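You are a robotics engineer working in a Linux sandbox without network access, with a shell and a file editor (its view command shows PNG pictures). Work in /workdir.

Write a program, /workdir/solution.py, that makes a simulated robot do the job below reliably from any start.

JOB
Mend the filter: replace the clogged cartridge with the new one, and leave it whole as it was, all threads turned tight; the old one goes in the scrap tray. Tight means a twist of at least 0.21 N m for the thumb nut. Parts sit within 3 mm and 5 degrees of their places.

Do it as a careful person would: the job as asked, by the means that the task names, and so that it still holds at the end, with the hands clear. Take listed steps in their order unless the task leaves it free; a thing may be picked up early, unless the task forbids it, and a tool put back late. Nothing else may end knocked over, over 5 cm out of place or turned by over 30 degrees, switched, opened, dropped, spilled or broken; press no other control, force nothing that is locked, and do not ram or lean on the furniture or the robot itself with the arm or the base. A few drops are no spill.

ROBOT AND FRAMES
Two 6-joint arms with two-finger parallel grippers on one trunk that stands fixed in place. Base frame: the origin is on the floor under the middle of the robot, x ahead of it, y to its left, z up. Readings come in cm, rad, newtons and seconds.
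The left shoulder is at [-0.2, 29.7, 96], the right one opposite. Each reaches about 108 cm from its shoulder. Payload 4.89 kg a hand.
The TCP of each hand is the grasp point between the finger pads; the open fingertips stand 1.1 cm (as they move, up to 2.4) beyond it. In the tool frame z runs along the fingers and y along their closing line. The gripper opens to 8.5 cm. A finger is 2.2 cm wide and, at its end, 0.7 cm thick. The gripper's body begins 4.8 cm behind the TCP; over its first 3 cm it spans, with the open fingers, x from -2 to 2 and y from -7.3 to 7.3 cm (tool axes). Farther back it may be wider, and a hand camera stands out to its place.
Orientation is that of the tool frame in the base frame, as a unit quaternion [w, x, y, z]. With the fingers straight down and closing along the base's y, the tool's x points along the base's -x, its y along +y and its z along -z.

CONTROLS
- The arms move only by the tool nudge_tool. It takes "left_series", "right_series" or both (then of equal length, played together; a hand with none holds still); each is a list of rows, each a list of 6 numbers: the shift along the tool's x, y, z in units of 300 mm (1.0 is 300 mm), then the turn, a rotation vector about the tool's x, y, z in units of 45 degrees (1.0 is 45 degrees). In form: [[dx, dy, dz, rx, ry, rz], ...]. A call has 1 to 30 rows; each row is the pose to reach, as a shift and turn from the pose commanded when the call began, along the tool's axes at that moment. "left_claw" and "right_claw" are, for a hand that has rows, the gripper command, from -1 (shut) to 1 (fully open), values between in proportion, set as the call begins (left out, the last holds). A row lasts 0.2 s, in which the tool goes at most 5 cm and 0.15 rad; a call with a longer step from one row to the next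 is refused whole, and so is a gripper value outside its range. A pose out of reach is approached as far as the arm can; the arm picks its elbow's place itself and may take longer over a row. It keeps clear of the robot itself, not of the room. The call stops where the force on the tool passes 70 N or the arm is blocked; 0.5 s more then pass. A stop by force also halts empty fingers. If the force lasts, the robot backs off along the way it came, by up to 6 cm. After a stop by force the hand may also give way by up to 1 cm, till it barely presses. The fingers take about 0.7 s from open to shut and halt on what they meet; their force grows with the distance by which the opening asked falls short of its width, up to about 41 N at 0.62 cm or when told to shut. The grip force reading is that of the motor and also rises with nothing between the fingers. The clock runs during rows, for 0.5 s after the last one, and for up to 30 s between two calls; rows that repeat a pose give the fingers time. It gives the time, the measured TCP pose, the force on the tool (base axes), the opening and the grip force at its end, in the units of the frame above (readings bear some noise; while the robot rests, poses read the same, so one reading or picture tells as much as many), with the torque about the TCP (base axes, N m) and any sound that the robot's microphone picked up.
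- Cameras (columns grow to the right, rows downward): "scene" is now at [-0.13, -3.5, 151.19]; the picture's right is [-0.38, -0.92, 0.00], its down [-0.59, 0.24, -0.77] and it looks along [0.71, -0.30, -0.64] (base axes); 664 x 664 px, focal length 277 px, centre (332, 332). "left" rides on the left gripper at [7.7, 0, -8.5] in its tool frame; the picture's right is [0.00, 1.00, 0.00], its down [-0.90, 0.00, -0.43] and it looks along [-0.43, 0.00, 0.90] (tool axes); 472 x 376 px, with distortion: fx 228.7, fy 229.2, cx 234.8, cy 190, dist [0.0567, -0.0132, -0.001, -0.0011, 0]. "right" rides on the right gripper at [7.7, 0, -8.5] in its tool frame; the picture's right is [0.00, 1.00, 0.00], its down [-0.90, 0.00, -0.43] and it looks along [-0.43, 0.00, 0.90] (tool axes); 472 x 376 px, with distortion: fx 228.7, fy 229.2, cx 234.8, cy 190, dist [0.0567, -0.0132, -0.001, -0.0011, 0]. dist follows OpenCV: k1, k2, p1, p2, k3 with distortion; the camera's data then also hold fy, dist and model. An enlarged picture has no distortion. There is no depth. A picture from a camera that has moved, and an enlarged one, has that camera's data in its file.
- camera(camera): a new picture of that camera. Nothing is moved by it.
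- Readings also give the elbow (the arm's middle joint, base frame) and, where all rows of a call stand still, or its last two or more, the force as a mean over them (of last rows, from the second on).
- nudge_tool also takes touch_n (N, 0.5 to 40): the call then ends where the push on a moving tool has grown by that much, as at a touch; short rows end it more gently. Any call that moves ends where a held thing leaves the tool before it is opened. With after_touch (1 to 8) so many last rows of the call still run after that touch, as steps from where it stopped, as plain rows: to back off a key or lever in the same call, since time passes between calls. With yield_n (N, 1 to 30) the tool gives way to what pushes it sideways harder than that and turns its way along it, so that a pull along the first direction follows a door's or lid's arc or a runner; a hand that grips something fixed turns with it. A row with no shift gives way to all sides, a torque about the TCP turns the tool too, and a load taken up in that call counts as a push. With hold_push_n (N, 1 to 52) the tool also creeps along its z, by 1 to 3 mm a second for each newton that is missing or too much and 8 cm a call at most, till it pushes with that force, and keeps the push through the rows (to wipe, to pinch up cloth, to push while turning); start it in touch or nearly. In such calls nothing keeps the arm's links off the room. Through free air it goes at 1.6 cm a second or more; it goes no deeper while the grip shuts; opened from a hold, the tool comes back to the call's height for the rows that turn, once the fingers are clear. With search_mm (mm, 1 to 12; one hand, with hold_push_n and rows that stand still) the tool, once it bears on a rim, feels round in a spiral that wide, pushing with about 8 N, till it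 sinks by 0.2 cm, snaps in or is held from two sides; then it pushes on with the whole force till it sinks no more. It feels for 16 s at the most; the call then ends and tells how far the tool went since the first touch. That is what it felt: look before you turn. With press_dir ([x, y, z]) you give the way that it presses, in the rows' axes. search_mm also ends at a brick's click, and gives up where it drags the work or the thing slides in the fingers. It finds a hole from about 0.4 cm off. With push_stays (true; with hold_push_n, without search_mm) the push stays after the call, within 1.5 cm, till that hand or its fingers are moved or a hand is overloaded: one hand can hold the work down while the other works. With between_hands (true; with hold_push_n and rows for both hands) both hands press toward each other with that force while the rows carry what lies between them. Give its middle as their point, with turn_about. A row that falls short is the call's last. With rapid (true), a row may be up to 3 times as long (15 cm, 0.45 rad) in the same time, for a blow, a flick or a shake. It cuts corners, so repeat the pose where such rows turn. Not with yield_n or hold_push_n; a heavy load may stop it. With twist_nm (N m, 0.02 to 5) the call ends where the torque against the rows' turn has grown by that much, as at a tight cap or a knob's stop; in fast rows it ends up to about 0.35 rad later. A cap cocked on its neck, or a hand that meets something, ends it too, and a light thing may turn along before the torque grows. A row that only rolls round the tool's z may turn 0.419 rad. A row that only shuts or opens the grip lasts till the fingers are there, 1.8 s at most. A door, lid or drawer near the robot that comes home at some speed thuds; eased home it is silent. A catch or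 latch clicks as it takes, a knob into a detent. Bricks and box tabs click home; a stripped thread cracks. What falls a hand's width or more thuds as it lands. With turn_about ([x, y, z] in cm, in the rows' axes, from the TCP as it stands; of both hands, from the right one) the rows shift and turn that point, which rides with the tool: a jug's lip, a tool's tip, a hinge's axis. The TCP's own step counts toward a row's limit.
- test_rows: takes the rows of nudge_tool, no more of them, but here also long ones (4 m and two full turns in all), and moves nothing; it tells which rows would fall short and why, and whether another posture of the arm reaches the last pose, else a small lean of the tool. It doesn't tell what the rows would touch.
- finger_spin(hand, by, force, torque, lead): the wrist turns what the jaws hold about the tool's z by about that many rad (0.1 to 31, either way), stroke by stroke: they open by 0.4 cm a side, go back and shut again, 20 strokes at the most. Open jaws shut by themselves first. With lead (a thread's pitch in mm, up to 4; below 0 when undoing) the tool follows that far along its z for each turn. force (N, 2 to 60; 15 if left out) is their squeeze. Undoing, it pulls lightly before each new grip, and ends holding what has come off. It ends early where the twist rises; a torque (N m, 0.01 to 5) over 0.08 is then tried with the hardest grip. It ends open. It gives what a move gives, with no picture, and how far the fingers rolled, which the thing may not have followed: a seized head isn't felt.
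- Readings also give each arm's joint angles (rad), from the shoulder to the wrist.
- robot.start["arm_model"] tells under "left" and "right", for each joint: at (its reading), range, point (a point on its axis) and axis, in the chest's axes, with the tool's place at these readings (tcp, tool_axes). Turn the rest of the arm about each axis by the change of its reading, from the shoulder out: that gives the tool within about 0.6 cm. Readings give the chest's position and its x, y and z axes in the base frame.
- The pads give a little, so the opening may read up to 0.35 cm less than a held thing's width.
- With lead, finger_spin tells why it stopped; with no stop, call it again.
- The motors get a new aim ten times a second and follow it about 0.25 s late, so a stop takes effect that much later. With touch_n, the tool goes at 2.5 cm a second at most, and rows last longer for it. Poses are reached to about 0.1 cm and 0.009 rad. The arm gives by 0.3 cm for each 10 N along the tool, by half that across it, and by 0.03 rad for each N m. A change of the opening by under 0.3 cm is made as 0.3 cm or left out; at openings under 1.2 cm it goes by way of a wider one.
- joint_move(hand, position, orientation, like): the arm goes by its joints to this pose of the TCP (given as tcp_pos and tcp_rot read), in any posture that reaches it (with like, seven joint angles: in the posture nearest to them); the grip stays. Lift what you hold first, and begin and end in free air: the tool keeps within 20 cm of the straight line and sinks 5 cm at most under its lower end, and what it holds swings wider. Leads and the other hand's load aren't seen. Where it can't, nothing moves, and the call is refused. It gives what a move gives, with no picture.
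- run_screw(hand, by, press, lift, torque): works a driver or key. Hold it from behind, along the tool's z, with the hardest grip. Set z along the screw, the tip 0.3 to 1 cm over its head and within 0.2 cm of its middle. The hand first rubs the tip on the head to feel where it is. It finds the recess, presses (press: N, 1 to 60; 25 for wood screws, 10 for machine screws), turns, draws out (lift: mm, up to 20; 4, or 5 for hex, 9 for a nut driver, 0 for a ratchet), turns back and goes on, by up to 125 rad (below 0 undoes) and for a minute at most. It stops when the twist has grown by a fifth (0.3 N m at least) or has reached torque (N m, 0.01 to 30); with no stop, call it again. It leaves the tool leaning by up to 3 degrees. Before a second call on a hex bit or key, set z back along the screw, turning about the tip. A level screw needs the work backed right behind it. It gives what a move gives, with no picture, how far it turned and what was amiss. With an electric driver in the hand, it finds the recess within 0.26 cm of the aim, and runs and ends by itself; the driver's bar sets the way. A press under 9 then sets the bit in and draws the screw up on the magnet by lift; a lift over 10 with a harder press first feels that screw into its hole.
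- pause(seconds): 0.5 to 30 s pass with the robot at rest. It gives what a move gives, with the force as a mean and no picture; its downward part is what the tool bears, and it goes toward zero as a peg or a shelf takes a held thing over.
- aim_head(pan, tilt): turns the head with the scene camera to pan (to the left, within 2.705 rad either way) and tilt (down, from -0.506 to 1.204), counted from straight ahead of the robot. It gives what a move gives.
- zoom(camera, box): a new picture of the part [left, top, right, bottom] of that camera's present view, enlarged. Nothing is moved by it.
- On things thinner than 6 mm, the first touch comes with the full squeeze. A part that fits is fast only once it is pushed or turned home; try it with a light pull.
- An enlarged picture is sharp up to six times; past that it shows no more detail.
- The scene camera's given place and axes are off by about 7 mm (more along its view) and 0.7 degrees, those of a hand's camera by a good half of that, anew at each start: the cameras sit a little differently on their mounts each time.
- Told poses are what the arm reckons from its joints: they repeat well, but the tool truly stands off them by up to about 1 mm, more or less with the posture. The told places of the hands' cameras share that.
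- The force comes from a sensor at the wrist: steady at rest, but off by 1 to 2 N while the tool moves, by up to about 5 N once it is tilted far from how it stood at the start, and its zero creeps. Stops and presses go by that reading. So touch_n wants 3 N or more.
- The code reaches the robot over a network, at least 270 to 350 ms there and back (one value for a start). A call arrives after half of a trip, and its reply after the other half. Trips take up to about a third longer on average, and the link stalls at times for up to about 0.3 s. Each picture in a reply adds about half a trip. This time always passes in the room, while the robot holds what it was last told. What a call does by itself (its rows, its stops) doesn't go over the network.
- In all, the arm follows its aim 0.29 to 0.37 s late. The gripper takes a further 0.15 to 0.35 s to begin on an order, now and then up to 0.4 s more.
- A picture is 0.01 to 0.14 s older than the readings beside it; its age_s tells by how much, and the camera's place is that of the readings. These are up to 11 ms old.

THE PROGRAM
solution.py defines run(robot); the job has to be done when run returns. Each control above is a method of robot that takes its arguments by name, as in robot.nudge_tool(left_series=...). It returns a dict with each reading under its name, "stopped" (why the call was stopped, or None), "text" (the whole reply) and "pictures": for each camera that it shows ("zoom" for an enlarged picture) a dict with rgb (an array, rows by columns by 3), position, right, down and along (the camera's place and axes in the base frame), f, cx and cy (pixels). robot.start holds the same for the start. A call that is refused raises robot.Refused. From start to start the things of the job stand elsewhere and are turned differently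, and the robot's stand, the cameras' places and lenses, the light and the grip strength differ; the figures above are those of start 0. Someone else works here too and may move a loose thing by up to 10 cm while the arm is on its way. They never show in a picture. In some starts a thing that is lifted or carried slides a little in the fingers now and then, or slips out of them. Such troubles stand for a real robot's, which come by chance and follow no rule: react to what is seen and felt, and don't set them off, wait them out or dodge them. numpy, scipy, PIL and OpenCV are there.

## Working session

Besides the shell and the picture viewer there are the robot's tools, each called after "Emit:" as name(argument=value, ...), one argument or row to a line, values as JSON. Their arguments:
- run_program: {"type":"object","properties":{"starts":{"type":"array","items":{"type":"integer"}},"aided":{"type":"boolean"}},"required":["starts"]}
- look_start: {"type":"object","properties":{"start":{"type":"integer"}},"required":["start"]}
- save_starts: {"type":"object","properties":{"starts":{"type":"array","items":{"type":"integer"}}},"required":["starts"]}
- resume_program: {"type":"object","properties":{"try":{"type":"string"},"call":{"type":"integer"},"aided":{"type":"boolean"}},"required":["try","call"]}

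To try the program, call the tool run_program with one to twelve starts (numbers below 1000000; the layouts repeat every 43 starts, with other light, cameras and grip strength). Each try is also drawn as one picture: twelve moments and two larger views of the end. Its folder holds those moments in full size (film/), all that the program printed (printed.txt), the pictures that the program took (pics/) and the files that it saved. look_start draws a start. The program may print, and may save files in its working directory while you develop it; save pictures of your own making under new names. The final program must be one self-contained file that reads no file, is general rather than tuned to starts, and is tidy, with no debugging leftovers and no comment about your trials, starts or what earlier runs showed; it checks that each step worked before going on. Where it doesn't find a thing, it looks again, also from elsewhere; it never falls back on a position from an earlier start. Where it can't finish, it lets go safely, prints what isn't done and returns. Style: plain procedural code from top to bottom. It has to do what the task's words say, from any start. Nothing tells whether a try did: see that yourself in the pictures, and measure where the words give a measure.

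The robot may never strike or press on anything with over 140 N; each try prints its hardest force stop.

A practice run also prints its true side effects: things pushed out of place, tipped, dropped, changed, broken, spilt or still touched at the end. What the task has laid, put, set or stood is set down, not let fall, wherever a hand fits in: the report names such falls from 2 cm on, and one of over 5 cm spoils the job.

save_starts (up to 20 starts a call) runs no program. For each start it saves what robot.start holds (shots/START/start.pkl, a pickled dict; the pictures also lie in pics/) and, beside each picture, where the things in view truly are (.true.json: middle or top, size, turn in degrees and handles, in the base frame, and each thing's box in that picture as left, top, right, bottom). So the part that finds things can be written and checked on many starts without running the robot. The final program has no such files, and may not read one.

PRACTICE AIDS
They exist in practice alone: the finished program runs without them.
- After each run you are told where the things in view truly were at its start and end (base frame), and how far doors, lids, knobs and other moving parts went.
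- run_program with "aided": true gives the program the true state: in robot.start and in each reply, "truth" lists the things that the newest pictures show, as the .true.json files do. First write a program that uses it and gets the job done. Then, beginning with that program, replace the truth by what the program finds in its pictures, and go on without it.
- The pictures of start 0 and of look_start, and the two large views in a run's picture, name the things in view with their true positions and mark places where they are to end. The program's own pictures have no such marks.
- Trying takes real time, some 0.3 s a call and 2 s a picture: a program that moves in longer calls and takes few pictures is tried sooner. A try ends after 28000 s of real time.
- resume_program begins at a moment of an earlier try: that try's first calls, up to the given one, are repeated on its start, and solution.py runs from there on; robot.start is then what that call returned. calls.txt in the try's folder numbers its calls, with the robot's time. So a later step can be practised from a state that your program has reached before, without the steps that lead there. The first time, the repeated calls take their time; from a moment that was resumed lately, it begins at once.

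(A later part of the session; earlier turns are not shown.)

```bash
cd /workdir && cat src/a_head.py src/c_edges.py src/d_cal.py
```

```text
"""Replaces the clogged cartridge of the coolant filter. Lengths are in cm, angles in rad."""
from types import SimpleNamespace as Record

import cv2
import numpy as np
from scipy.optimize import least_squares
from scipy.spatial.transform import Rotation

UP = np.array([0.0, 0.0, 1.0])
DOWN = np.diag([-1.0, 1.0, -1.0])

# Every part is round. Its pose is the middle of its top face and its axis. Solids are (radius, lower z,
# upper z) and rims are (radius, z), with z counted from the top face. seat is the height of that face over
# the bench when the part is in the filter. A hold is (depth under the top face, width there); the first
# is the one for a hand that comes straight down on the part.
CARTRIDGE = dict(height=6.6, seat=10.6, two_sided=True, holds=[(depth, 4.8) for depth in (0.8, 1.5, 3.3, 5.1, 5.8)],
                 solids=[(2.25, -6.6, 0), (2.4, -0.48, -0.06), (2.4, -6.54, -6.12)],
                 rims=[(2.35, 0), (2.4, -0.06), (2.4, -0.48), (1.11, 0),
                       (2.35, -6.6), (2.4, -6.54), (2.4, -6.12), (1.11, -6.6)])
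PARTS = {
    'thumb nut': Record(colour='brass', height=1.8, seat=15.9, two_sided=False,
                        holds=[(depth, 3.2) for depth in (0.6, 0.1, 1.1, 1.6)],
                        solids=[(1.53, -1.2, 0), (1.6, -1.2, -0.07), (0.85, -1.8, -1.2)],
                        rims=[(1.54, 0), (1.6, -0.07), (0.52, 0), (1.6, -1.2), (0.85, -1.8), (0.5, -1.8)]),
    'bowl': Record(colour='blue', height=10.1, seat=14.1, two_sided=False,
                   holds=[(0.4, 3.2), (-0.1, 3.2), (3.0, 6.4), (5.8, 6.4), (8.5, 6.4)],
                   solids=[(1.53, -1.5, 0), (1.6, -1.5, -0.07), (3.13, -2.0, -1.45), (3.2, -10.1, -1.52)],
                   rims=[(1.53, 0), (1.6, -0.07), (0.53, 0), (3.14, -1.45), (3.2, -1.52), (3.2, -1.85), (3.2, -10.1)]),
    'seal ring': Record(colour='red', height=1.4, seat=12.0, two_sided=True,
                        holds=[(depth, 3.8) for depth in (0.25, -0.2, 0.7, 1.15, 1.6)],
                        solids=[(1.83, -1.4, 0), (1.9, -1.33, -0.07)],
                        rims=[(1.83, 0), (1.9, -0.07), (0.53, 0), (1.9, -1.33), (1.83, -1.4), (0.53, -1.4)]),
    'old cartridge': Record(colour='dark', **CARTRIDGE),
    'new cartridge': Record(colour='white', **CARTRIDGE),
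}
# The bare base, with z counted from the bench.
BASE = Record(solids=[(4.08, 0, 4.0), (0.4, 4.0, 15.15)], rims=[(4.08, 4.8), (3.39, 4.8), (0.27, 15.3)])
ROD_TOP = 15.3
LEAD = 0.125
THREAD_LENGTH = 0.7
PLATE_SIZE = np.array([13.0, 10.0, 1.1])
FITTINGS_SIZE = np.array([13.6, 2.2, 3.5])
TRAY_SIZE = np.array([13.0, 11.0, 3.5])
BOARD_SIZE = np.array([10.0, 10.0, 1.2])
LEAFLET_SIZE = np.array([19.3, 42.0, 26.5])

S = Record()


class Trouble(Exception):
    """A step could not be done."""


class Missing(Trouble):
    """A thing was not found, wherever the robot looked."""


# ---------------------------------------------------------------- geometry

def unit(v):
    return v / np.linalg.norm(v)


def turn(vector):
    return Rotation.from_rotvec(vector).as_matrix()


def angle_between(a, b):
    return np.arctan2(np.linalg.norm(np.cross(a, b)), a @ b)


def swing(a, b):
    """The shortest rotation that takes the direction a to the direction b."""
    normal = np.cross(a, b)
    if np.linalg.norm(normal) < 1e-9:
        return np.eye(3) if a @ b > 0 else turn(np.pi * unit(np.cross(a, [0.6, 0.8, 0.1])))
    return turn(unit(normal) * angle_between(a, b))


def heading(angle):
    return np.array([np.cos(angle), np.sin(angle), 0.0])


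def flat_distance(a, b):
    return np.linalg.norm((a - b)[..., :2], axis=-1)


def circle(radius, z, count):
    angles = np.arange(count) * 2 * np.pi / count
    return np.stack([radius * np.cos(angles), radius * np.sin(angles), np.full(count, z)], 1)


def outline(shape):
    """Points whose convex hull is the shape."""
    return np.vstack([circle(r, z, 24) for r, low, high in shape.solids for z in (low, high)])


def placed(points, top, axis):
    return points @ swing(UP, axis).T + top


def box_corners(size, x, y, yaw):
    corners = np.array([[i, j, k] for i in (-0.5, 0.5) for j in (-0.5, 0.5) for k in (0, 1)]) * size
    return corners @ turn(yaw * UP).T + [x, y, S.bench]


def seat_height(name):
    return PARTS[name].seat + (S.nut_rise if name == 'thumb nut' else 0)


def filter_shape(stack):
    """The base with these parts on it, as one shape with z counted from the bench."""
    solids, rims = list(BASE.solids), list(BASE.rims)
    for name in stack:
        part, seat = PARTS[name], seat_height(name)
        solids += [(r, low + seat, high + seat) for r, low, high in part.solids]
        rims += [(r, z + seat) for r, z in part.rims]
    return Record(solids=solids, rims=rims)


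def pose_of(name):
    return (S.foot + seat_height(name) * UP, UP) if name in S.stack else S.poses[name]


def lowest_point(name, top, axis):
    return placed(outline(PARTS[name]), top, axis)[:, 2].min()


def right_way_up(name, top, axis):
    """The same pose, told from the upper end if the part's two ends are alike."""
    part = PARTS[name]
    return (top - part.height * axis, -axis) if part.two_sided and axis[2] < 0 else (top, axis)


DIRECTIONS = circle(1, 0, 24)[:, :2]


# ---------------------------------------------------------------- pictures

def make_view(picture):
    """A picture with its camera, and its colours as the logarithms of red/green, blue/green and green."""
    light = np.log(cv2.GaussianBlur(picture['rgb'].astype(np.float32), (0, 0), 0.8) + 8)
    tones = np.dstack([light[..., 0] - light[..., 1], light[..., 2] - light[..., 1], light[..., 1]])
    view = Record(tones=tones, f=picture['f'], middle=np.array([picture['cx'], picture['cy']]) - 0.5,
                  told_eye=np.array(picture['position'], float),
                  told_axes=np.array([picture['right'], picture['down'], picture['along']], float),
                  blind=np.zeros(tones.shape[:2], np.uint8))
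    correct_view(view, S.mount)
    return view


def correct_view(view, mount):
    view.eye = view.told_eye + mount[:3] @ view.told_axes
    view.axes = turn(mount[3:]) @ view.told_axes


def project(view, points):
    seen = (points - view.eye) @ view.axes.T
    return view.f * seen[..., :2] / np.maximum(seen[..., 2:], 0.5) + view.middle


def back_project(view, pixels, z):
    rays = np.concatenate([(pixels - view.middle) / view.f, np.ones(pixels.shape[:-1] + (1,))], -1) @ view.axes
    return view.eye + rays * ((z - view.eye[2]) / np.minimum(rays[..., 2:], -0.05))


def sample(image, pixels, outside=0.0):
    flat = pixels.reshape(-1, pixels.shape[-2], 2).astype(np.float32)
    values = cv2.remap(image, flat, None, cv2.INTER_LINEAR, borderValue=[outside] * 4)
    return values.reshape(pixels.shape[:-1] + image.shape[2:])


def paint(mask, view, points):
    """Fills the picture of the convex hull of the points."""
    pixels = np.clip(project(view, points), -5000, 5000).round().astype(np.int32)
    cv2.fillConvexPoly(mask, cv2.convexHull(pixels), 1)


def is_clear(view, pixels):
    return sample(view.blind, pixels, 1) == 0


# ---------------------------------------------------------------- fitting round things to edges

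def visible_rims(view, shape, top, axis):
    """Points on the rims that this view shows, with their tangents, in the base frame."""
    points = np.vstack([circle(r, z, int(20 + 16 * r)) for r, z in shape.rims])
    frame = swing(UP, axis)
    rays = (view.eye - top) @ frame - points
    rise = np.where(np.abs(rays[:, 2]) < 1e-6, 1e-6, rays[:, 2])
    nearest = -np.sum(points[:, :2] * rays[:, :2], 1) / np.sum(rays[:, :2] ** 2, 1)
    hidden = np.zeros(len(points), bool)
    for radius, low, high in shape.solids:
        ends = (np.array([[low + 0.01], [high - 0.01]]) - points[:, 2]) / rise
        enter, leave = np.maximum(ends.min(0), 0), ends.max(0)
        closest = points[:, :2] + np.clip(nearest, enter, leave)[:, None] * rays[:, :2]
        hidden |= (enter < leave) & (np.linalg.norm(closest, axis=1) < radius - 0.01)
    tangents = np.cross(UP, points)
    tangents /= np.linalg.norm(tangents, axis=1, keepdims=True)
    points, tangents = points @ frame.T + top, tangents @ frame.T
    keep = ~hidden & is_clear(view, project(view, points))
    return points[keep], tangents[keep]


def image_normals(view, points, tangents):
    pixels = project(view, points)
    along = project(view, points + 0.01 * tangents) - pixels
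    along /= np.linalg.norm(along, axis=-1, keepdims=True) + 1e-9
    return pixels, along[..., ::-1] * [-1, 1]


def edge_strength(change):
    """How surely a change of tones from one pixel to the next is an edge, from 0 to 1."""
    power = np.sum(change ** 2, -1)
    return power / (power + 0.03 ** 2)


def nearest_edges(view, pixels, normals, reach):
    """The offset along each normal to the best edge within about that many pixels, and its strength."""
    span = int(2.5 * reach) + 3
    offsets = np.arange(-span, span + 1.0)
    lines = pixels[:, None] + offsets[:, None] * normals[:, None]
    sideways = (normals[:, ::-1] * [1, -1])[:, None]
    profile = np.mean([sample(view.tones, lines + k * sideways) for k in (-3, -1.5, 0, 1.5, 3)], 0)
    change = (profile[:, 2:] - profile[:, :-2]) / 2
    size = np.linalg.norm(change, axis=2)
    before, here, after = size[:, :-2], size[:, 1:-1], size[:, 2:]
    peaks = (here >= before) & (here > after) & is_clear(view, lines[:, 2:-2])
    places = offsets[2:-2] + 0.5 * (after - before) / np.maximum(2 * here - before - after, 1e-9)
    strength = edge_strength(change[:, 1:-1]) * peaks
    best = np.argmax(strength * np.exp(-0.5 * np.minimum((places / reach) ** 2, 50)), 1)
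    rows = np.arange(len(pixels))
    return np.where(peaks[rows, best], places[rows, best], 0), strength[rows, best]


def fit_rims(views, shape, top, axis, slack, reach=0.15, frame=np.eye(3)):
    """Moves the shape until its rims lie on edges of the pictures.

    slack tells how far the first guess may be off: three shifts and three turns, in the frame's axes.
    Returns the pose and the share of the visible rims that then lies on an edge.
    """
    moved, share = np.zeros(6), 0.0
    both = np.kron(np.eye(2), frame)
    stiffness = both @ np.diag(1 / np.asarray(slack, float) ** 2) @ both.T
    for width in np.geomspace(reach, 0.025, 9):
        normal, pull, matches = stiffness.copy(), -stiffness @ moved, []
        for view in views:
            points, tangents = visible_rims(view, shape, top, axis)
            if len(points) < 12:
                continue
            pixels, normals = image_normals(view, points, tangents)
            scale = view.f / np.median((points - view.eye) @ view.axes[2])
            pixel_reach = max(width * scale, 0.8)
            offsets, strength = nearest_edges(view, pixels, normals, pixel_reach)
            slopes = np.stack([np.sum((project(view, points + 0.01 * e) - pixels) * normals, 1) / 0.01
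                               for e in np.eye(3)], 1)
            slopes = np.hstack([slopes, np.cross(points - top, slopes)])
            trust = strength * np.exp(-0.5 * (offsets / (1.5 * pixel_reach)) ** 2)
            weights = trust / (0.1 * scale) ** 2
            normal += slopes.T @ (slopes * weights[:, None])
            pull += slopes.T @ (weights * offsets)
            matches.append(trust)
        if not matches:
            return top, axis, 0.0
        step = np.linalg.solve(normal, pull)
        moved += step
        top, axis = top + step[:3], turn(step[3:]) @ axis
        share = np.concatenate(matches).mean()
    return top, axis, share


def best_shift(views, shape, top, axis, shifts):
    """Of these shifts of the shape, the one that lays its rims on the most edges."""
    totals = np.zeros(len(shifts))
    for view in views:
        points, tangents = visible_rims(view, shape, top, axis)
        if len(points) < 12:
            continue
        points, tangents = points[::2], tangents[::2]
        normals = image_normals(view, points, tangents)[1]
        blur = max(1.0, 0.06 * view.f / np.linalg.norm(points.mean(0) - view.eye))
        smooth = cv2.GaussianBlur(view.tones, (0, 0), blur)
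        pixels = project(view, points + shifts[:, None])
        change = (sample(smooth, pixels + normals) - sample(smooth, pixels - normals)) * blur / 4
        totals += np.sum(edge_strength(change) * is_clear(view, pixels + 2 * normals)
                         * is_clear(view, pixels - 2 * normals), 1)
    return shifts[np.argmax(totals)]


def grid(first, second, reach, step):
    """Shifts along two directions."""
    values = np.arange(-reach, reach + step / 2, step)
    return (values[:, None, None] * first + values[:, None] * second).reshape(-1, 3)


def fit_mount(views, shape, foot):
    """Finds how the camera sits on its mount, and where the filter stands, from views all round it."""
    marks = [foot + best_shift([v], shape, foot, UP, grid(*np.eye(3)[:2], 1.6, 0.08)) for v in views]
    mount, lift = S.mount, 15 * UP
    for reach in (0.2, 0.08):
        fits = [fit_rims([v], shape, mark, UP, [1, 1, 1, 0.004, 0.004, 0.004], reach) for v, mark in zip(views, marks)]
        if min(share for _, _, share in fits) < 0.45:
            return None
        sights = [v.axes @ (top + 15 * axis - v.eye) for v, (top, axis, _) in zip(views, fits)]

        def misfit(x):
            errors = [x[:3] / 0.5, x[3:6] / 0.008]
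            for view, sight in zip(views, sights):
                correct_view(view, x[:6])
                gap = view.axes @ (np.append(x[6:], foot[2]) + lift - view.eye) - sight
                errors.append((gap - 0.6 * unit(sight) * (gap @ unit(sight))) / 0.03)
            return np.concatenate(errors)

        result = least_squares(misfit, np.append(mount, foot[:2]))
        if np.abs(misfit(result.x)[6:]).max() > 5:
            return None
        mount, foot = result.x[:6], np.append(result.x[6:], foot[2])
        marks = [foot] * len(views)
    return mount, foot
```

```bash
cd /workdir && cat src/e_colour.py src/f_room.py
```

```text
# ---------------------------------------------------------------- finding things by their colour

def leaflet_corners():
    x, y, yaw = S.leaflet
    depth, width, height = LEAFLET_SIZE
    corners = np.array([[u, v, z] for u, z in ((0, 0), (depth / 2, height), (depth, 0)) for v in (-width / 2, width / 2)])
    return corners @ turn(yaw * UP).T + [x, y, S.bench]


def fixtures(*names):
    """Convex point sets that cover these things, as far as they have been found."""
    sets = []
    if 'leaflet' in names and S.leaflet is not None:
        corners = leaflet_corners()
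        sets.append(np.vstack([corners + shift for shift in 0.3 * np.vstack([np.eye(3), -np.eye(3)])]))
    if 'tray' in names and S.tray is not None:
        sets.append(box_corners(TRAY_SIZE + [1, 1, 0.3], *S.tray))
    if 'board' in names and S.board is not None:
        sets.append(box_corners(BOARD_SIZE + [0.5, 0.5, 0], *S.board))
    if 'base' in names and S.foot is not None:
        sets.append(np.vstack([circle(7.5, 0, 16), circle(7, 3.5, 16), circle(4.2, 5, 16)]) + S.foot)
    if 'fittings' in names and S.foot is not None:
        sets.append(box_corners(FITTINGS_SIZE * [1, 1, 0.6], *S.foot[:2], S.base_yaw) + 1.4 * UP)
    if 'stack' in names and S.foot is not None:
        sets.append(outline(Record(solids=filter_shape(S.stack).solids[1:])) * [1.1, 1.1, 1] + S.foot)
    return sets


def covered(view, sets):
    mask = view.blind.copy()
    for points in sets:
        paint(mask, view, points)
    return mask


def off_bench(view):
    """The pixels that look past the part of the bench top that is worked on."""
    rows, columns = np.indices(view.blind.shape)
    x, y, _ = np.moveaxis(back_project(view, np.dstack([columns, rows]), S.bench), 2, 0)
    return ((x < S.front + 0.4) | (x > S.front + 39) | (np.abs(y - S.leaflet[1]) > 52)).astype(np.uint8)


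def colour_mask(view, colour):
    """The pixels of a colour, judged against the bench in the same picture."""
    plain = view.blind == 0
    if S.leaflet is not None:
        bare = (covered(view, fixtures('leaflet', 'tray', 'board', 'base', 'stack')) | off_bench(view)) == 0
        plain = bare if bare.mean() > 0.03 else plain
    red, blue, light = np.moveaxis(view.tones - np.median(view.tones[plain][::7], 0), 2, 0)
    warmth = red - blue
    if colour == 'brass':
        mask = (warmth > 0.55) & (blue < -0.3) & (red < 0.6)
    elif colour == 'red':
        mask = red > 0.7
    elif colour == 'blue':
        mask = (warmth < -0.3) & (blue > 0.18)
    elif colour == 'green':
        mask = (blue < -0.1) & (red < 0.02) & (red + blue < -0.17)
    elif colour == 'white':
        mask = (warmth + 0.2 * np.maximum(light, 0) > 0.13) & (warmth < 0.5) & (red > 0.04) & (light > -0.8)
    else:
        mask = (light < -0.45) & (warmth > 0.05) & (warmth < 0.55) & (red > 0.02) | (light < -1.2) & (np.abs(warmth) < 0.3)
    return mask & (view.blind == 0)


def blobs(view, mask, z):
    """The patches of a mask, the largest first, each with its pixels, its place at height z and its area."""
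    scale = view.f / (view.eye[2] - S.bench - z)
    kernel = cv2.getStructuringElement(cv2.MORPH_ELLIPSE, (int(0.12 * scale) * 2 + 3,) * 2)
    mask = cv2.morphologyEx(cv2.morphologyEx(mask.astype(np.uint8), cv2.MORPH_CLOSE, kernel), cv2.MORPH_OPEN, kernel)
    found = []
    for contour in cv2.findContours(mask, cv2.RETR_EXTERNAL, cv2.CHAIN_APPROX_NONE)[0]:
        pixels = contour[:, 0].astype(float)
        spots = back_project(view, pixels, S.bench + z)
        found.append(Record(pixels=pixels, place=(spots.min(0) + spots.max(0)) / 2,
                            area=cv2.contourArea(spots[:, :2].astype(np.float32))))
    return sorted(found, key=lambda blob: -blob.area)


def silhouette(view, pixels, cover):
    """How far a patch reaches in each direction, and in which of them its border is its own."""
    reaches = pixels @ DIRECTIONS.T
    ends = pixels[reaches.argmax(0)]
    own = sample(cv2.dilate(cover, np.ones((5, 5), np.uint8)), ends + 3 * DIRECTIONS, 1) == 0
    return Record(view=view, reach=reaches.max(0) + 0.5, own=own)


def silhouette_misfit(silhouettes, points):
    errors = []
    for seen in silhouettes:
        scale = seen.view.f / ((points.mean(0) - seen.view.eye) @ seen.view.axes[2])
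        gap = ((project(seen.view, points) @ DIRECTIONS.T).max(0) - seen.reach) / scale
        errors.append(np.where(seen.own, gap, np.minimum(gap, 0)))
    return np.concatenate(errors)


def fit_box(views, colour, size):
    """The x, y and yaw of the box of that colour and size on the bench, or None."""
    silhouettes, places = [], []
    for view in views:
        cover = covered(view, fixtures('leaflet', 'base', 'stack')) | off_bench(view)
        found = blobs(view, colour_mask(view, colour) & (cover == 0), size[2] / 2)
        if found and found[0].area > 0.35 * size[0] * size[1]:
            silhouettes.append(silhouette(view, found[0].pixels, cover))
            places.append(found[0].place[:2])
    if not places:
        return None
    fits = [least_squares(lambda x: silhouette_misfit(silhouettes, box_corners(size, *x)), [*np.mean(places, 0), yaw],
                          loss='cauchy', f_scale=0.4) for yaw in np.arange(0, np.pi, 0.5)]
    best = min(fits, key=lambda fit: fit.cost)
    return best.x if np.median(np.abs(best.fun)) < 0.6 else None


def part_patches(view, name):
    """Patches that may be this part, and the mask of what was left out."""
    part = PARTS[name]
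    alike = {'brass': ['tray', 'fittings'], 'white': ['tray', 'stack'], 'dark': ['stack']}.get(part.colour, [])
    cover = covered(view, fixtures('leaflet', *alike)) | off_bench(view)
    return blobs(view, colour_mask(view, part.colour) & (cover == 0), min(part.height, 5) / 2), cover


def crossing(views, pixels):
    """The point nearest to the rays through these pixels."""
    rays = [unit(back_project(view, pixel, S.bench) - view.eye) for view, pixel in zip(views, pixels)]
    across = [np.eye(3) - np.outer(ray, ray) for ray in rays]
    return np.linalg.solve(sum(across), sum(matrix @ view.eye for matrix, view in zip(across, views)))


def fit_part(views, name):
    """The pose of the part in these close views, however it stands or lies, or None."""
    part, silhouettes, middles = PARTS[name], [], []
    for view in views:
        found, cover = part_patches(view, name)
        if not found or found[0].area < 2:
            return None
        pixels = np.vstack([blob.pixels for blob in (found if name == 'bowl' else found[:1]) if blob.area > 0.6])
        silhouettes.append(silhouette(view, pixels, cover))
        middles.append((pixels.min(0) + pixels.max(0)) / 2)
    points, fits = outline(part) + part.height / 2 * UP, []
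    starts = [UP] + [heading(a) for a in np.arange(0, np.pi, np.pi / 4)]
    for start in starts if part.two_sided else starts + [-axis for axis in starts]:
        frame = swing(UP, start)

        def misfit(x, stiffness):
            body = points @ (frame @ turn([x[3], x[4], 0])).T + x[:3]
            lowest, rise = body[:, 2].min() - S.bench, (frame @ turn([x[3], x[4], 0]) @ UP - start)
            held = stiffness * (rise[:2] if start[2] else rise[2:])
            return np.concatenate([silhouette_misfit(silhouettes, body), [0.05 * lowest + 2 * min(lowest, 0)], held])

        x = np.append(crossing(views, middles), [0, 0])
        for stiffness in (20, 0):
            fit = least_squares(misfit, x, loss='soft_l1', f_scale=0.08, x_scale=[1, 1, 1, 0.3, 0.3], max_nfev=20,
                                args=[stiffness])
            x = fit.x
            fits.append((fit.cost, x[:3], frame @ turn([x[3], x[4], 0]) @ UP))
    fits.sort(key=lambda fit: fit[0])
    poses = [fit_rims(views, part, middle + axis * part.height / 2, axis, [0.3] * 3 + [0.1] * 3)
             for cost, middle, axis in fits[:10] if cost < 3 * fits[0][0] + 0.2]
    poses = [pose for pose in poses if pose[2] > 0.42 and -0.3 < lowest_point(name, *pose[:2]) - S.bench < ROD_TOP + 1]
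    return right_way_up(name, *max(poses, key=lambda pose: pose[2])[:2]) if poses else None


def find_filter_foot(views):
    """Where a brass nut stands on a blue bowl in two views at once, or None."""
    feet = np.array([80, -25, S.bench]) + grid(*np.eye(3)[:2], 36, 0.45)
    scores = []
    for view in views:
        brass, blue = (sample(colour_mask(view, colour).astype(np.float32), project(view, feet[:, None] + ring)).mean(1)
                       for colour, ring in (('brass', circle(1.1, 15.9, 8)), ('blue', circle(2.7, 12.6, 12))))
        scores.append(brass * blue)
    second = np.sort(scores, 0)[-2]
    best = feet[np.argmax(second + np.sum(scores, 0))]
    return best if second.max() > 0.2 else None


def bench_lines(views, xs, ys, yaw, gap):
    """The change of tones across lines on the bench, for each x and along each line."""
    steps = np.full((len(views), len(xs), len(ys), 3), np.nan)
    for k, view in enumerate(views):
        points = np.array([0, S.foot[1], S.bench]) + xs[:, None, None] * heading(0) + ys[:, None] * heading(yaw + np.pi / 2)
        near, far = project(view, points - gap * heading(yaw)), project(view, points + gap * heading(yaw))
        cover = covered(view, fixtures('base', 'stack'))
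        seen = (sample(cover, near, 1) == 0) & (sample(cover, far, 1) == 0)
        steps[k][seen] = (sample(view.tones, far) - sample(view.tones, near))[seen]
    return np.nansum(steps, 0) / np.maximum(np.sum(~np.isnan(steps), 0), 1)


def find_front_edge(views):
    """The x of the bench's front edge: the first long line on the way from the filter to the robot."""
    xs = S.foot[0] - np.arange(4, 26, 0.1)
    size = np.max([np.median(np.linalg.norm(bench_lines(views, xs, np.arange(-40, 40.0), yaw, 0.35), axis=2), 1)
                   for yaw in np.arange(-0.06, 0.061, 0.01)], 0)
    lines = xs[size > max(4 * np.median(size), 0.08)]
    return lines[0] - 0.4 if len(lines) else None


def find_leaflet(views):
    """The middle of the leaflet's foot line and its yaw: the first long step from bench to paper."""
    xs, ys, yaws = S.foot[0] + np.arange(4, 26, 0.1), np.arange(-45, 45, 0.25), np.arange(-0.12, 0.121, 0.01)
    window, scores = int(LEAFLET_SIZE[1] / 0.25), []
    for yaw in yaws:
        red, blue, light = np.moveaxis(bench_lines(views, xs, ys, yaw, 0.3), 2, 0)
        step = np.clip(light / 0.2, -1, 1) / 2 + np.clip((red - blue) / 0.1, -1, 1) / 2
        scores.append(cv2.blur(step, (window, 1), borderType=cv2.BORDER_CONSTANT))
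    scores = np.array(scores)
    if scores.max() < 0.4:
        return None
    first = np.argmax(scores.max((0, 2)) > 0.75 * scores.max())
    scores[:, first + 7:] = 0
    i, j, k = np.unravel_index(np.argmax(scores), scores.shape)
    middle = np.array([xs[j], S.foot[1], 0]) + ys[k] * heading(yaws[i] + np.pi / 2)
    return np.array([middle[0], middle[1], yaws[i]])


def find_base_yaw(views):
    """The direction of the line through the base's two brass fittings."""
    ring = S.foot + circle(5.5, 2.5, 120)
    masks = [colour_mask(view, 'brass') & (covered(view, fixtures('stack', 'leaflet')) == 0) for view in views]
    brass = sum(sample(mask.astype(np.float32), project(view, ring)) for view, mask in zip(views, masks))
    return np.angle(np.sum(brass * np.exp(2j * np.arange(120) * np.pi / 60))) / 2


# ---------------------------------------------------------------- reach and room

def arm_points(position, axes):
    """The middle of the wrist, the first wrist joint, and the direction from that joint to the middle."""
    wrist = position - 24.2 * axes[:, 2]
    out = wrist - S.shoulder
    side = heading(np.arctan2(out[1], out[0]) - np.arcsin(min(1, 13.4 / np.hypot(out[0], out[1]))) + np.pi / 2)
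    link = unit(np.cross(axes[:, 2], side))
    return wrist, wrist - 10 * link - 13.4 * side, link


def spare_reach(position, axes):
    return 81.7 - np.linalg.norm(arm_points(position, axes)[1] - S.shoulder)


def wrist_roll(position, axes):
    link = arm_points(position, axes)[2]
    return np.arctan2(np.cross(axes[:, 0], link) @ axes[:, 2], -link @ axes[:, 0])


def within_reach(position, axes):
    """The position, drawn toward the shoulder as far as the arm needs."""
    inward = unit((S.shoulder - position) * [1, 1, 0])
    return next((position + k * inward for k in range(40) if spare_reach(position + k * inward, axes) > 1), position)


def fingertip(opening):
    return np.interp(opening, [3.5, 4.8, 6.4, 8.5], [2.35, 2.14, 1.8, 1.1])


def finger_pieces(opening):
    """The corners of the two pads and of the links behind them, in the tool frame."""
    tip, half = fingertip(opening), opening / 2
    pad = [(1.1, half, tip), (1.1, half + 0.7, tip), (1.1, half + 0.7, tip - 1.9), (1.1, half, tip - 3.8)]
    link = [(0.8, half + 0.7, tip - 1.5), (0.8, half + 1.5, tip - 2.2), (1.4, half + 2.4, tip - 4.5), (1.4, half + 0.3, tip - 4),
            (2, min(half + 3.6, 7.3), -5.5), (2, 1.0, -5.5)]
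    return [np.array([[i * x, side * y, z] for x, y, z in piece for i in (-1, 1)]) for side in (-1, 1) for piece in (pad, link)]


BODY_BALLS = np.array([[0, y, -7, 2.1] for y in (-5, -2.5, 0, 2.5, 5)] + [[0, 0, z, 4.2] for z in (-11, -14, -17, -20)]
                      + [[0, 0, -24.2, 5.2], [9.1, 0, -8.8, 2.2], [6, 0, -10, 2.0], [-4.6, 0, -9.7, 3.0]])


def gripper_balls(opening):
    """Balls (x, y, z, radius) that cover the hand, in the tool frame."""
    corners = np.vstack(finger_pieces(opening))
    return np.vstack([np.column_stack([corners, np.zeros(len(corners))]), BODY_BALLS])


def arm_balls(position, axes, balls):
    """These balls of the hand at that pose, and those that cover the wrist and the end of the forearm."""
    wrist, joint, link = arm_points(position, axes)
    arm = [[*point, 5.5] for point in (wrist - 10 * link, joint, joint + 10 * unit(S.shoulder - joint))]
    return np.vstack([np.column_stack([balls[:, :3] @ axes.T + position, balls[:, 3]]), arm])


def outside_by(*gaps):
    """The signed distance to a body from the distances beyond each pair of its faces."""
    return np.linalg.norm(np.maximum(gaps, 0), axis=0) + np.minimum(np.max(gaps, 0), 0)


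def box_gaps(points, size, x, y, yaw):
    local = (points - [x, y, S.bench]) @ turn(yaw * UP)
    return np.abs(local[:, 0]) - size[0] / 2, np.abs(local[:, 1]) - size[1] / 2, local[:, 2] - size[2]


def round_distances(points, solids, top, axis):
    along = (points - top) @ axis
    across = np.linalg.norm(points - top - along[:, None] * axis, axis=1)
    return [outside_by(across - r, np.maximum(low - along, along - high)) for r, low, high in solids]


def distances(points, skip):
    """How far points are from the flat things that parts rest on, and from all else but the part skipped."""
    x, _, z = points.T
    flats = [z - S.bench, outside_by(*box_gaps(points, PLATE_SIZE, *S.foot[:2], S.base_yaw))]
    depth, across, height = ((points - [*S.leaflet[:2], S.bench]) @ turn(S.leaflet[2] * UP)).T
    lean = np.arctan2(LEAFLET_SIZE[0] / 2, LEAFLET_SIZE[2])
    others = [outside_by(height * np.sin(lean) - depth * np.cos(lean), np.abs(across) - LEAFLET_SIZE[1] / 2,
                         height - LEAFLET_SIZE[2]) - 0.3,
              S.front + 40 - x, outside_by(S.front + 31 - x, S.bench + 33 - z),
              outside_by(*box_gaps(points, FITTINGS_SIZE, *S.foot[:2], S.base_yaw))]
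    stack = [name for name in S.stack if name != skip]
    others += round_distances(points, [(4.1, 0, 4.8)] + filter_shape(stack).solids[1:], S.foot, UP)
    if S.board is not None:
        flats.append(outside_by(*box_gaps(points, BOARD_SIZE, *S.board)))
        flats += round_distances(points, [(0.9, 0, 2.0)], np.append(S.board[:2], S.bench), UP)
    if S.tray is not None:
        long, short, high = box_gaps(points, TRAY_SIZE, *S.tray)
        others.append(outside_by(np.abs(outside_by(long, short) + 0.2) - 0.3, high))
    for name, pose in S.poses.items():
        if name != skip:
            others += round_distances(points, PARTS[name].solids, *pose)
    return np.min(flats, 0), np.min(others, 0)


def room(poses, opening, skip=None, load=None):
    """For each of these poses, the least gap between the hand and the things round it."""
    balls = gripper_balls(opening)
    if load is not None:
        balls = np.vstack([balls, np.column_stack([load, np.zeros(len(load))])])
    balls = np.vstack([arm_balls(position, axes, balls) for position, axes in poses])
    flats, others = distances(balls[:, :3], skip)
    gaps = np.minimum((flats - balls[:, 3]) * np.where(balls[:, 3] > 0, 1, 3), others - balls[:, 3])
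    return gaps.reshape(len(poses), -1).min(1)


def poses_between(start, end, step):
    """The straight way from one pose to another, rolling in the direction that the wrist's range allows."""
    (first, first_axes), (last, last_axes) = start, end
    tip = swing(first_axes[:, 2], last_axes[:, 2])
    rest = (tip @ first_axes).T @ last_axes
    roll = np.arctan2(rest[1, 0], rest[0, 0])
    roll += 2 * np.pi * round((wrist_roll(*end) - wrist_roll(*start) - roll) / (2 * np.pi))
    tip = Rotation.from_matrix(tip).as_rotvec()
    count = int(max(np.linalg.norm(last - first) / step, np.hypot(np.linalg.norm(tip), roll) / 0.13)) + 1
    return [(first + t * (last - first), turn(t * tip) @ first_axes @ turn(t * roll * UP))
            for t in np.arange(1, count + 1) / count]


# ---------------------------------------------------------------- planning grips

def side_grip(name, hold, slant):
    """How a part lies in the tool frame when the ends of the pads have it round its side at that hold."""
    depth, width = hold
    axis = np.array([np.sin(slant), 0, -np.cos(slant)])
    return Record(name=name, top=(fingertip(width) - 0.85) * UP + depth * axis, axis=axis, width=width)


def straight_grip(name):
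    return side_grip(name, PARTS[name].holds[0], 0)


def is_sound(grip):
    """Whether the pads have enough of the part, and no other piece of the hand meets it."""
    part, balls, tip = PARTS[grip.name], gripper_balls(grip.width + 0.1), fingertip(grip.width)
    line = grip.top - np.arange(0.05, part.height, 0.1)[:, None] * grip.axis
    wide = np.min(round_distances(line + [0, grip.width / 2, 0], part.solids, grip.top, grip.axis), 0) < 0.2
    between = (np.abs(line[:, 0]) < 1.1) & (line[:, 2] < tip) & (line[:, 2] > tip - 3.8)
    gaps = np.min(round_distances(balls[:, :3], part.solids, grip.top, grip.axis), 0) - balls[:, 3]
    return np.sum(wide & between) >= 8 and gaps.min() > 0


def all_grips(name):
    """The sound grips round the part's side, at any slant, and those on its two faces."""
    part = PARTS[name]
    grips = [side_grip(name, hold, slant) for hold in part.holds for slant in np.radians(np.arange(-170, 181, 10))]
    grips = [grip for grip in grips if is_sound(grip)]
    for axis in np.array([[0, 1.0, 0], [0, -1.0, 0]]) if part.height < 7 else ():
        top = (fingertip(part.height) - 0.85) * UP + part.height / 2 * axis
        grips.append(Record(name=name, top=top, axis=axis, width=part.height))
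    return grips


def hand_pose(grip, top, axis, spin=0.0):
    """The hand's pose that puts the gripped part there. With no spin the jaws close level, along y if they can."""
    level = np.cross(axis, UP) if abs(axis[2]) < 0.9 else np.cross(axis, heading(0))
    jaws = np.cross(grip.axis, np.cross([0, 1, 0] if abs(grip.axis[1]) < 0.7 else [1, 0, 0], grip.axis))
    frames = [np.column_stack([np.cross(unit(y), z), unit(y), z]) for y, z in ((level, axis), (jaws, grip.axis))]
    axes = turn(spin * axis) @ frames[0] @ frames[1].T
    return top - axes @ grip.top, axes


SPINS = np.arange(-np.pi, np.pi, np.pi / 12)


def best_hand(grip, top, axis, limit=np.inf):
    """The best way for the hand to hold the part there, at a cost under the limit: its spin and opening, or None."""
    best, spun = None, Rotation.from_rotvec(SPINS[:, None] * axis).as_matrix() @ hand_pose(grip, top, axis)[1]
    leans = np.arccos(np.clip(-spun[:, 2, 2], -1, 1))
    for k in np.argsort(leans):
        position, axes = top - spun[k] @ grip.top, spun[k]
        if leans[k] > 1.2 or 0.5 * leans[k] > limit:
            break
        roll, reach = abs(wrist_roll(position, axes)), min(spare_reach(position + z * UP, axes) for z in (-0.5, 4))
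        sideways = abs(axes[:, 2] @ unit(np.cross(UP, position - S.shoulder)))
        ease = 0.2 * roll + 0.5 * leans[k] + 0.2 * max(0, 3 - reach) + S.variety * S.random.random()
        if roll > 2.9 or reach < 0.6 or sideways > 0.8 or ease > limit:
            continue
        poses = [(position, axes), (position - 4 * axes[:, 2], axes)]
        shut = room(poses[:1], grip.width, grip.name)[0]
        for play in (2.2, 1.1) if shut > 0.25 else ():
            opening = min(grip.width + play, 8.5)
            gap = min(shut, *room(poses, opening, grip.name))
            cost = ease + 0.5 * (2.2 - play) + 1.5 * max(0, 1.6 - gap)
            if gap > 0.25 and cost < limit:
                best, limit = Record(grip=grip, spin=SPINS[k], opening=opening, cost=cost), cost
    return best


def free_spots(name):
    """A few spots on the bench with room for the part, near where it is and away from the edge, the best first."""
    here = tool_pose()[0] if S.held else pose_of(name)[0]
    xs, ys = np.meshgrid(np.arange(S.front + 4.5, S.front + 24), S.leaflet[1] + np.arange(-48, 49.0))
    spots = np.column_stack([xs.ravel(), ys.ravel(), np.full(xs.size, S.bench)])
    gaps = [outside_by(*box_gaps(spots, size, *pose)[:2]) for size, pose in
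            ((PLATE_SIZE, (*S.foot[:2], S.base_yaw)), (TRAY_SIZE, S.tray), (BOARD_SIZE, S.board)) if pose is not None]
    gap = np.min(gaps + [distances(spots + 2 * UP, name)[1] - 1.5], 0)
    reach = flat_distance(spots, S.shoulder)
    score = np.minimum(gap, 7) + 0.7 * np.minimum(spots[:, 0] - S.front, 12) - 0.12 * flat_distance(spots, here)
    score[(gap < 4.5) | (reach > 84)] = -np.inf
    for spot in S.blocked_spots:
        score[flat_distance(spots, spot) < 9] -= 20
    chosen = []
    while len(chosen) < 3 and np.isfinite(score.max()):
        chosen.append(spots[np.argmax(score)])
        score[flat_distance(spots, chosen[-1]) < 9] = -np.inf
    return chosen


def landings_on(name, spots, cost):
    """The poses in which the part can rest on these spots. The farther from upright, the more they cost."""
    part, landings = PARTS[name], []
    for rank, spot in enumerate(spots):
        toward = np.arctan2(*(S.shoulder - spot)[1::-1])
        axes = [(UP, 0)] + [(heading(toward + off), 6 + abs(off)) for off in np.radians(np.arange(-135, 181, 45))]
        axes += [(-axis, extra) for axis, extra in axes if extra < 8] if part.two_sided else [(-UP, 15)]
        axes += [(tool_pose()[1] @ S.held.axis, 20)] if S.held else []
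        for axis, extra in axes:
            top = spot + axis * part.height / 2
            top = top + (spot[2] - lowest_point(name, top, axis)) * UP
            landings.append(Record(top=top, axis=axis, cost=cost + extra + 0.4 * rank))
    return landings


def bench_landings(name, cost=0):
    return landings_on(name, free_spots(name), cost)


def best_landing(grip, landings, limit=np.inf):
    """The best of the landings for a part in that grip, with the hand's way to do it, or None."""
    best = None
    for landing in sorted(landings, key=lambda landing: landing.cost):
        hand = best_hand(grip, landing.top, landing.axis, limit - landing.cost) if landing.cost < limit else None
        if hand is not None:
            limit = landing.cost + hand.cost
            best = Record(top=landing.top, axis=landing.axis, hand=hand, cost=limit)
    return best


def straight_hand(name):
    return best_hand(straight_grip(name), *pose_of(name))


def plan_transfer(name, landings):
    """The way to take the part that gets it best to one of the landings, or None."""
    pose, best, limit = pose_of(name), None, np.inf
    straight = straight_hand(name)
    if straight is not None and best_landing(straight.grip, landings, 3) is not None:
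        return straight
    hands = [hand for hand in (best_hand(grip, *pose) for grip in all_grips(name)) if hand is not None]
    for hand in sorted(hands, key=lambda hand: hand.cost):
        landing = best_landing(hand.grip, landings, limit - hand.cost)
        if landing is not None:
            best, limit = hand, hand.cost + landing.cost
    return best
```

```bash
cd /workdir && cat src/g_move.py src/h_find.py
```

```text
# ---------------------------------------------------------------- moving and looking

def tool_pose(hand='right'):
    w, x, y, z = S.reply[hand + '_tcp_rot']
    return np.array(S.reply[hand + '_tcp_pos'], float), Rotation.from_quat([x, y, z, w]).as_matrix()


def opening_now():
    return S.reply['right_grip_width']


def force_now():
    return np.array(S.reply.get('right_mean force', S.reply['right_force']), float)


def send(rows, hand='right', opening=None, **limits):
    """Plays rows of shifts (cm) and turns (rad). Returns why they stopped, or None."""
    scaled = (np.array(rows, float) / ([30] * 3 + [np.pi / 4] * 3)).tolist()
    if opening is not None:
        limits[hand + '_claw'] = float(np.clip(opening / 8.5 * 2 - 1, -1, 1))
    try:
        S.reply = S.robot.nudge_tool(**{hand + '_series': scaled}, **limits)
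    except S.robot.Refused as refusal:
        raise Trouble(f'a move was refused ({refusal})')
    if S.held is not None and (opening_now() < S.held.width - 0.9 or 'held thing left' in (S.reply['stopped'] or '')):
        lose_hold()
    return S.reply['stopped']


def forget(name):
    S.places[name] = S.poses.pop(name)[0]


def lose_hold():
    """Notes where the part fell, and that it may have knocked those near it."""
    name, S.held = S.held.name, None
    S.places[name] = tool_pose()[0]
    for other in [other for other, (top, _) in S.poses.items() if flat_distance(top, S.places[name]) < 20]:
        forget(other)
    raise Trouble(f'the {name} slipped out of the fingers')


def move(position, axes, step=4.0, hand='right', opening=None, touch=None):
    """Goes straight to the pose. With touch it may end there, and tells whether it did."""
    start = tool_pose(hand)
    if touch:
        step = max(step, np.linalg.norm(position - start[0]) / 19.5)
    poses = poses_between(start, (position, axes), step)
    for first in range(0, len(poses), 20):
        origin, frame = poses[first - 1] if first else start
        rows = [[*(p - origin) @ frame, *Rotation.from_matrix(frame.T @ r).as_rotvec()] for p, r in poses[first:first + 20]]
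        rows += rows[-1:] * 2 * (first + 20 >= len(poses))
        stopped = send(rows, hand, opening, **({'touch_n': touch} if touch else {}))
        if stopped and not touch:
            raise Trouble(f'the arm was stopped ({stopped})')
        if stopped:
            return True
    return False


def shift(offset, step=2.0, touch=None):
    position, axes = tool_pose()
    return move(position + offset, axes, step, touch=touch)


def set_opening(opening):
    send([[0] * 6] * 3, opening=opening)


def roll_hand(angle, sink=0.0, **limits):
    """Rolls the hand about its own axis and lets it sink along it."""
    count = int(abs(angle) / 0.4) + 1
    rows = [[0, 0, sink * k / count, 0, 0, angle * k / count] for k in range(1, count + 1)]
    return send(rows + rows[-1:] * 2, **limits)


def ways_between(start, end):
    """The straight way, and ways that run level at some height and reach each end from above or below."""
    ends, ways = (start, end), [[start, end]]
    span = flat_distance(start[0], end[0])
    toward = (end[0] - start[0]) * [1, 1, 0] / max(span, 1e-6)
    low, high = sorted(position[2] for position, _ in ends)
    for height in np.arange(low, high + 33, 2):
        for aside in [step for step in (9, 12, 15) if step < span] if height < high - 1 else [0]:
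            for back in (0, -4, 4, 8, 14, 20):
                legs = []
                for (position, axes), inward in zip(ends, (toward, -toward)):
                    points = [position + aside * inward] if position[2] > height + 1 else []
                    x, y, _ = (points or [position])[0]
                    points.append(within_reach(np.array([x - back, y, height]), axes))
                    legs.append([(point, axes) for point in points if np.linalg.norm(point - position) > 0.5])
                ways.append([start] + legs[0] + legs[1][::-1] + [end])
    return ways


def way_cost(way):
    """A way's length. A load makes it dearer the higher it runs and the nearer to the bench's edge."""
    points = np.array([position for position, _ in way])
    x, _, z = (points[1:] + points[:-1]).T / 2
    weights = 1 if S.held is None else 1 + (z - points[:, 2].min()) / 4 + np.maximum(0, S.front + 10 - x) / 2
    return np.sum(np.linalg.norm(np.diff(points, axis=0), axis=1) * weights + 4)


def travel(position, axes, opening=None):
    """Goes to the pose by a way that keeps the hand and its load clear of everything known."""
    start, end = tool_pose(), (position, axes)
    width = max(opening or 0, opening_now())
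    load = None if S.held is None else placed(outline(PARTS[S.held.name])[::2], S.held.top, S.held.axis)
    need = min(1.2, room([start, end], width, load=load).min() - 0.2)
    best, limit = None, np.inf
    for cost, way in sorted(((way_cost(way), way) for way in ways_between(start, end)), key=lambda item: item[0]):
        if cost >= limit:
            break
        poses = [pose for a, b in zip(way, way[1:]) for pose in poses_between(a, b, 1.5)]
        gaps = room(poses, width, load=load)
        cost += 10 * np.sum(np.maximum(0, 2 - gaps))
        if cost < limit and gaps.min() >= need and min(spare_reach(*pose) for pose in poses) > 0.2:
            best, limit = way, cost
    if best is None:
        raise Trouble('there is no clear way for the hand')
    for pose in best[1:]:
        move(*pose, 4.0 if S.held is None else 2.5, opening=opening)


def look(point=None, size=None, at_load=False):
    """A picture from the right hand, enlarged to about that many cm round the point."""
    position, axes = tool_pose()
    whole = np.array(S.camera.size, float)
    centre, half = whole / 2, whole / 2
    if point is not None:
        seen = S.camera.axes @ ((point - position) @ axes - S.camera.eye)
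        half = np.clip(size * S.camera.f / max(seen[2], 1), 32, half[1]) * whole / whole[1]
        centre = np.clip(S.camera.f * seen[:2] / max(seen[2], 1) + S.camera.middle, half, whole - half)
    box = [int(round(value)) for value in (*(centre - half), *(centre + half))]
    view = make_view(S.robot.zoom(camera='right', box=box)['pictures']['zoom'])
    for piece in finger_pieces(opening_now()):
        paint(view.blind, view, piece @ axes.T + position)
    if S.held is not None and not at_load:
        paint(view.blind, view, placed(outline(PARTS[S.held.name]) * 1.05, S.held.top, S.held.axis) @ axes.T + position)
    return view


def look_from(position, point=None, size=None, axes=DOWN):
    travel(within_reach(np.array(position, float), axes), axes, 8.5 if S.held is None else None)
    return look(point, size)


# ---------------------------------------------------------------- knowing where things are

def overview(x, ys, height=44):
    """Whole pictures of the bench from high above."""
    position = tool_pose()[0]
    ys = sorted(ys, reverse=bool(position[1] > np.mean(ys)))
    views = []
    for y in ys:
        spot = within_reach(np.array([x, y, S.bench + height]), DOWN)
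        if S.leaflet is None:
            move(spot, DOWN, opening=8.5)
            views.append(look())
        else:
            views.append(look_from(spot))
    return views


def calibrate():
    """Looks at the filter from all round and feels its top, for the camera's mount and the bench's height."""
    shape = filter_shape(S.stack)
    first = look_from(S.foot + [-6, 0, 30], S.foot + 14 * UP, 6.5)
    guess = S.foot + best_shift([first], shape, S.foot, UP, grid(*np.eye(3)[:2], 3, 0.08))
    views = [first] + [look_from(guess + [-2, side, 25], guess + 14 * UP, 5) for side in (8, -8)]
    views += [look_from(guess + 20.5 * UP, guess + 15 * UP, 3.5, DOWN @ turn(roll * UP)) for roll in (1.75, 0, -1.75)]
    fit = fit_mount(views, shape, guess)
    if fit is None:
        raise Trouble('the pictures of the filter disagree')
    move(fit[1] + 20.5 * UP, DOWN, opening=0)
    set_opening(0)
    if not shift(-4.5 * UP, 0.2, touch=3.5):
        raise Trouble('the top of the nut was not felt')
    bench = tool_pose()[0][2] - fingertip(0) - PARTS['thumb nut'].seat
    shift(3 * UP)
    fit = fit_mount(views, shape, np.append(fit[1][:2], bench))
    if fit is None:
        raise Trouble('the felt top of the nut is not where it was seen')
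    S.mount, S.foot = fit
    S.bench = bench


def survey():
    """Finds the filter, the bench's edge, the leaflet, the tray and the board."""
    for x, ys in ((70, (-58, -34, -10)), (62, (-65, -45, -22, 0)), (78, (-50, -28, -6))):
        S.leaflet = None
        views = overview(x, ys)
        S.foot = find_filter_foot(views)
        if S.foot is not None:
            S.front, leaflet = find_front_edge(views), find_leaflet(views)
            if S.front is not None and leaflet is not None:
                S.leaflet = leaflet
                break
    else:
        raise Trouble('the filter and its bench were not found')
    calibrate()
    for view in views:
        correct_view(view, S.mount)
    front, leaflet = find_front_edge(views), find_leaflet(views)
    if front is None or leaflet is None:
        raise Trouble('the bench cannot be made out')
    S.front, S.leaflet, S.base_yaw = front, leaflet, find_base_yaw(views)
    S.tray, S.board = fit_box(views, 'brass', TRAY_SIZE), fit_box(views, 'green', BOARD_SIZE)


def fit_filter(view, reach):
    """Corrects the filter's place from a picture. Tells whether it was found within that reach."""
    shape, slack = filter_shape(S.stack), [0.4, 0.4, 0.02, 0.002, 0.002, 0.002]
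    guess = S.foot + best_shift([view], shape, S.foot, UP, grid(*np.eye(3)[:2], reach, max(0.06, reach / 85)))
    foot, _, share = fit_rims([view], shape, guess, UP, slack)
    if share > 0.45:
        S.foot = np.append(foot[:2], S.bench)
    return share > 0.45


def refind_filter():
    """Looks for the filter from above when it is not where it stood."""
    shift(within_reach(np.append(tool_pose()[0][:2], S.bench + 34), DOWN) - tool_pose()[0])
    for offset in ([-2, 0, 34], [2, 9, 34], [2, -9, 34]):
        view = look_from(S.foot + offset, S.foot + 8 * UP, 17)
        if fit_filter(view, 12):
            S.base_yaw = find_base_yaw([view])
            return
    raise Trouble('the filter was not found')


def colour_share(view, name, top):
    """How much of the upright part's top face has the part's colour."""
    part = PARTS[name]
    pixels = project(view, top + circle(0.8 * part.solids[0][0], 0, 24))
    return sample(colour_mask(view, part.colour).astype(np.float32), pixels)[is_clear(view, pixels)].sum() / 24


def seat_error(view, name):
    """How far over its seat the part sits on the rod, or None if it isn't there."""
    part = PARTS[name]
    fits = [fit_rims([view], part, S.foot + (part.seat + rise) * UP, UP, [0.06, 0.06, 0.3, 0.02, 0.02, 0.02])
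            for rise in (0, 0.35, THREAD_LENGTH)]
    top, axis, share = max(fits, key=lambda fit: fit[2])
    there = share > 0.4 and flat_distance(top, S.foot) < 0.3 and colour_share(view, name, top) > 0.4
    return top[2] - S.bench - part.seat if there else None


def look_at_filter(name):
    seat = PARTS[name].seat
    return look_from(S.foot + max(seat + 6, 20.5) * UP, S.foot + (seat - 2) * UP, 5.5)


def look_closely(name, place):
    """The part's pose from two close pictures of the place, or None."""
    size, away = PARTS[name].height * 0.6 + 4.5, np.copysign(1, place[1] - S.foot[1])
    height = max(S.bench + 24, place[2] + 14)
    for offsets in (((1, -7), (1, 7)), ((-6, 3 * away), (4, 12 * away))):
        spots = [np.array([min(place[0] + ahead, S.leaflet[0] - 1), place[1] + side, height]) for ahead, side in offsets]
        spots.sort(key=lambda spot: flat_distance(spot, tool_pose()[0]))
        pose = fit_part([look_from(spot, place, size) for spot in spots], name)
        if pose is not None:
            return pose
    return None


def search(name, views):
    """Looks closely at the patches in these pictures that may be the part."""
    patches = [blob for view in views for blob in part_patches(view, name)[0] if 2.5 < blob.area < 150]
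    tried = []
    for blob in sorted(patches, key=lambda blob: -blob.area):
        if len(tried) < 4 and all(flat_distance(blob.place, place) > 4 for place in tried):
            tried.append(blob.place)
            pose = look_closely(name, blob.place)
            if pose is not None:
                return pose
    return None


def locate(name):
    """Finds a part: where it was last known to be, on the rod, or anywhere on the bench."""
    place, pose = S.places.get(name), None
    if place is not None and flat_distance(place, S.foot) < 5:
        error = seat_error(look_at_filter(name), name)
        if error is not None and error < 0.25 + THREAD_LENGTH * (name == 'thumb nut'):
            S.stack.append(name)
            S.nut_rise = max(error, 0)
            return
        pose = look_closely(name, S.foot + (PARTS[name].seat - PARTS[name].height / 2 + 1) * UP)
    if place is not None and pose is None:
        pose = search(name, overview(min(place[0], S.leaflet[0] - 6), [place[1]], 32))
    for ahead, height, sides in ((8, 42, (-32, -8, 20)), (16, 34, (-44, -24, -9, 9, 30)), (0, 44, (-40, -14, 14, 36))):
        pose = pose or search(name, overview(S.front + ahead, S.foot[1] + np.array(sides), height))
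    if pose is None:
        raise Missing(f'the {name} was not found')
    S.poses[name] = pose


def locate_parts():
    for name in PARTS:
        if name not in S.stack and name not in S.poses and not (S.held and S.held.name == name):
            locate(name)


def find_tray():
    """Measures the tray afresh from above it, and looks over the bench if it isn't there."""
    for _ in range(2):
        if S.tray is not None:
            spot = np.append(S.tray[:2], S.bench)
            tray = fit_box([look_from(spot + [-4, -6, 28])], 'brass', TRAY_SIZE)
            if tray is not None:
                S.tray = tray
                return
        S.tray = None
        S.tray = fit_box(overview(S.front, S.foot[1] + np.array([-15, 15, 35])), 'brass', TRAY_SIZE)
    raise Trouble('the scrap tray was not found')


def check_hold():
    """Measures how the held part lies in the fingers. Tells whether it could."""
    grip, (position, axes) = S.held, tool_pose()
    part, top, axis = PARTS[grip.name], position + axes @ grip.top, axes @ grip.axis
    pads = position + axes @ (1.5 * UP)
    view = look((pads + top - axis * part.height / 2) / 2, 2.4 + 0.4 * part.height, at_load=True)
    fits = []
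    for slant in np.radians([0, 8, -8, 16, -16, 26, -26, 38, -38]):
        tip = turn(slant * axes[:, 1])
        guess = pads + tip @ (top - pads)
        guess += best_shift([view], part, guess, tip @ axis, grid(axes[:, 0], axes[:, 2], 1.4, 0.07))
        fits.append(fit_rims([view], part, guess, tip @ axis, [0.4, 0.05, 0.4, 0.01, 0.1, 0.01], frame=axes))
        if fits[-1][2] > 0.6:
            break
    seen_top, seen_axis, share = max(fits, key=lambda fit: fit[2])
    if share > 0.4:
        grip.top, grip.axis = (seen_top - position) @ axes, seen_axis @ axes
    return share > 0.4
```

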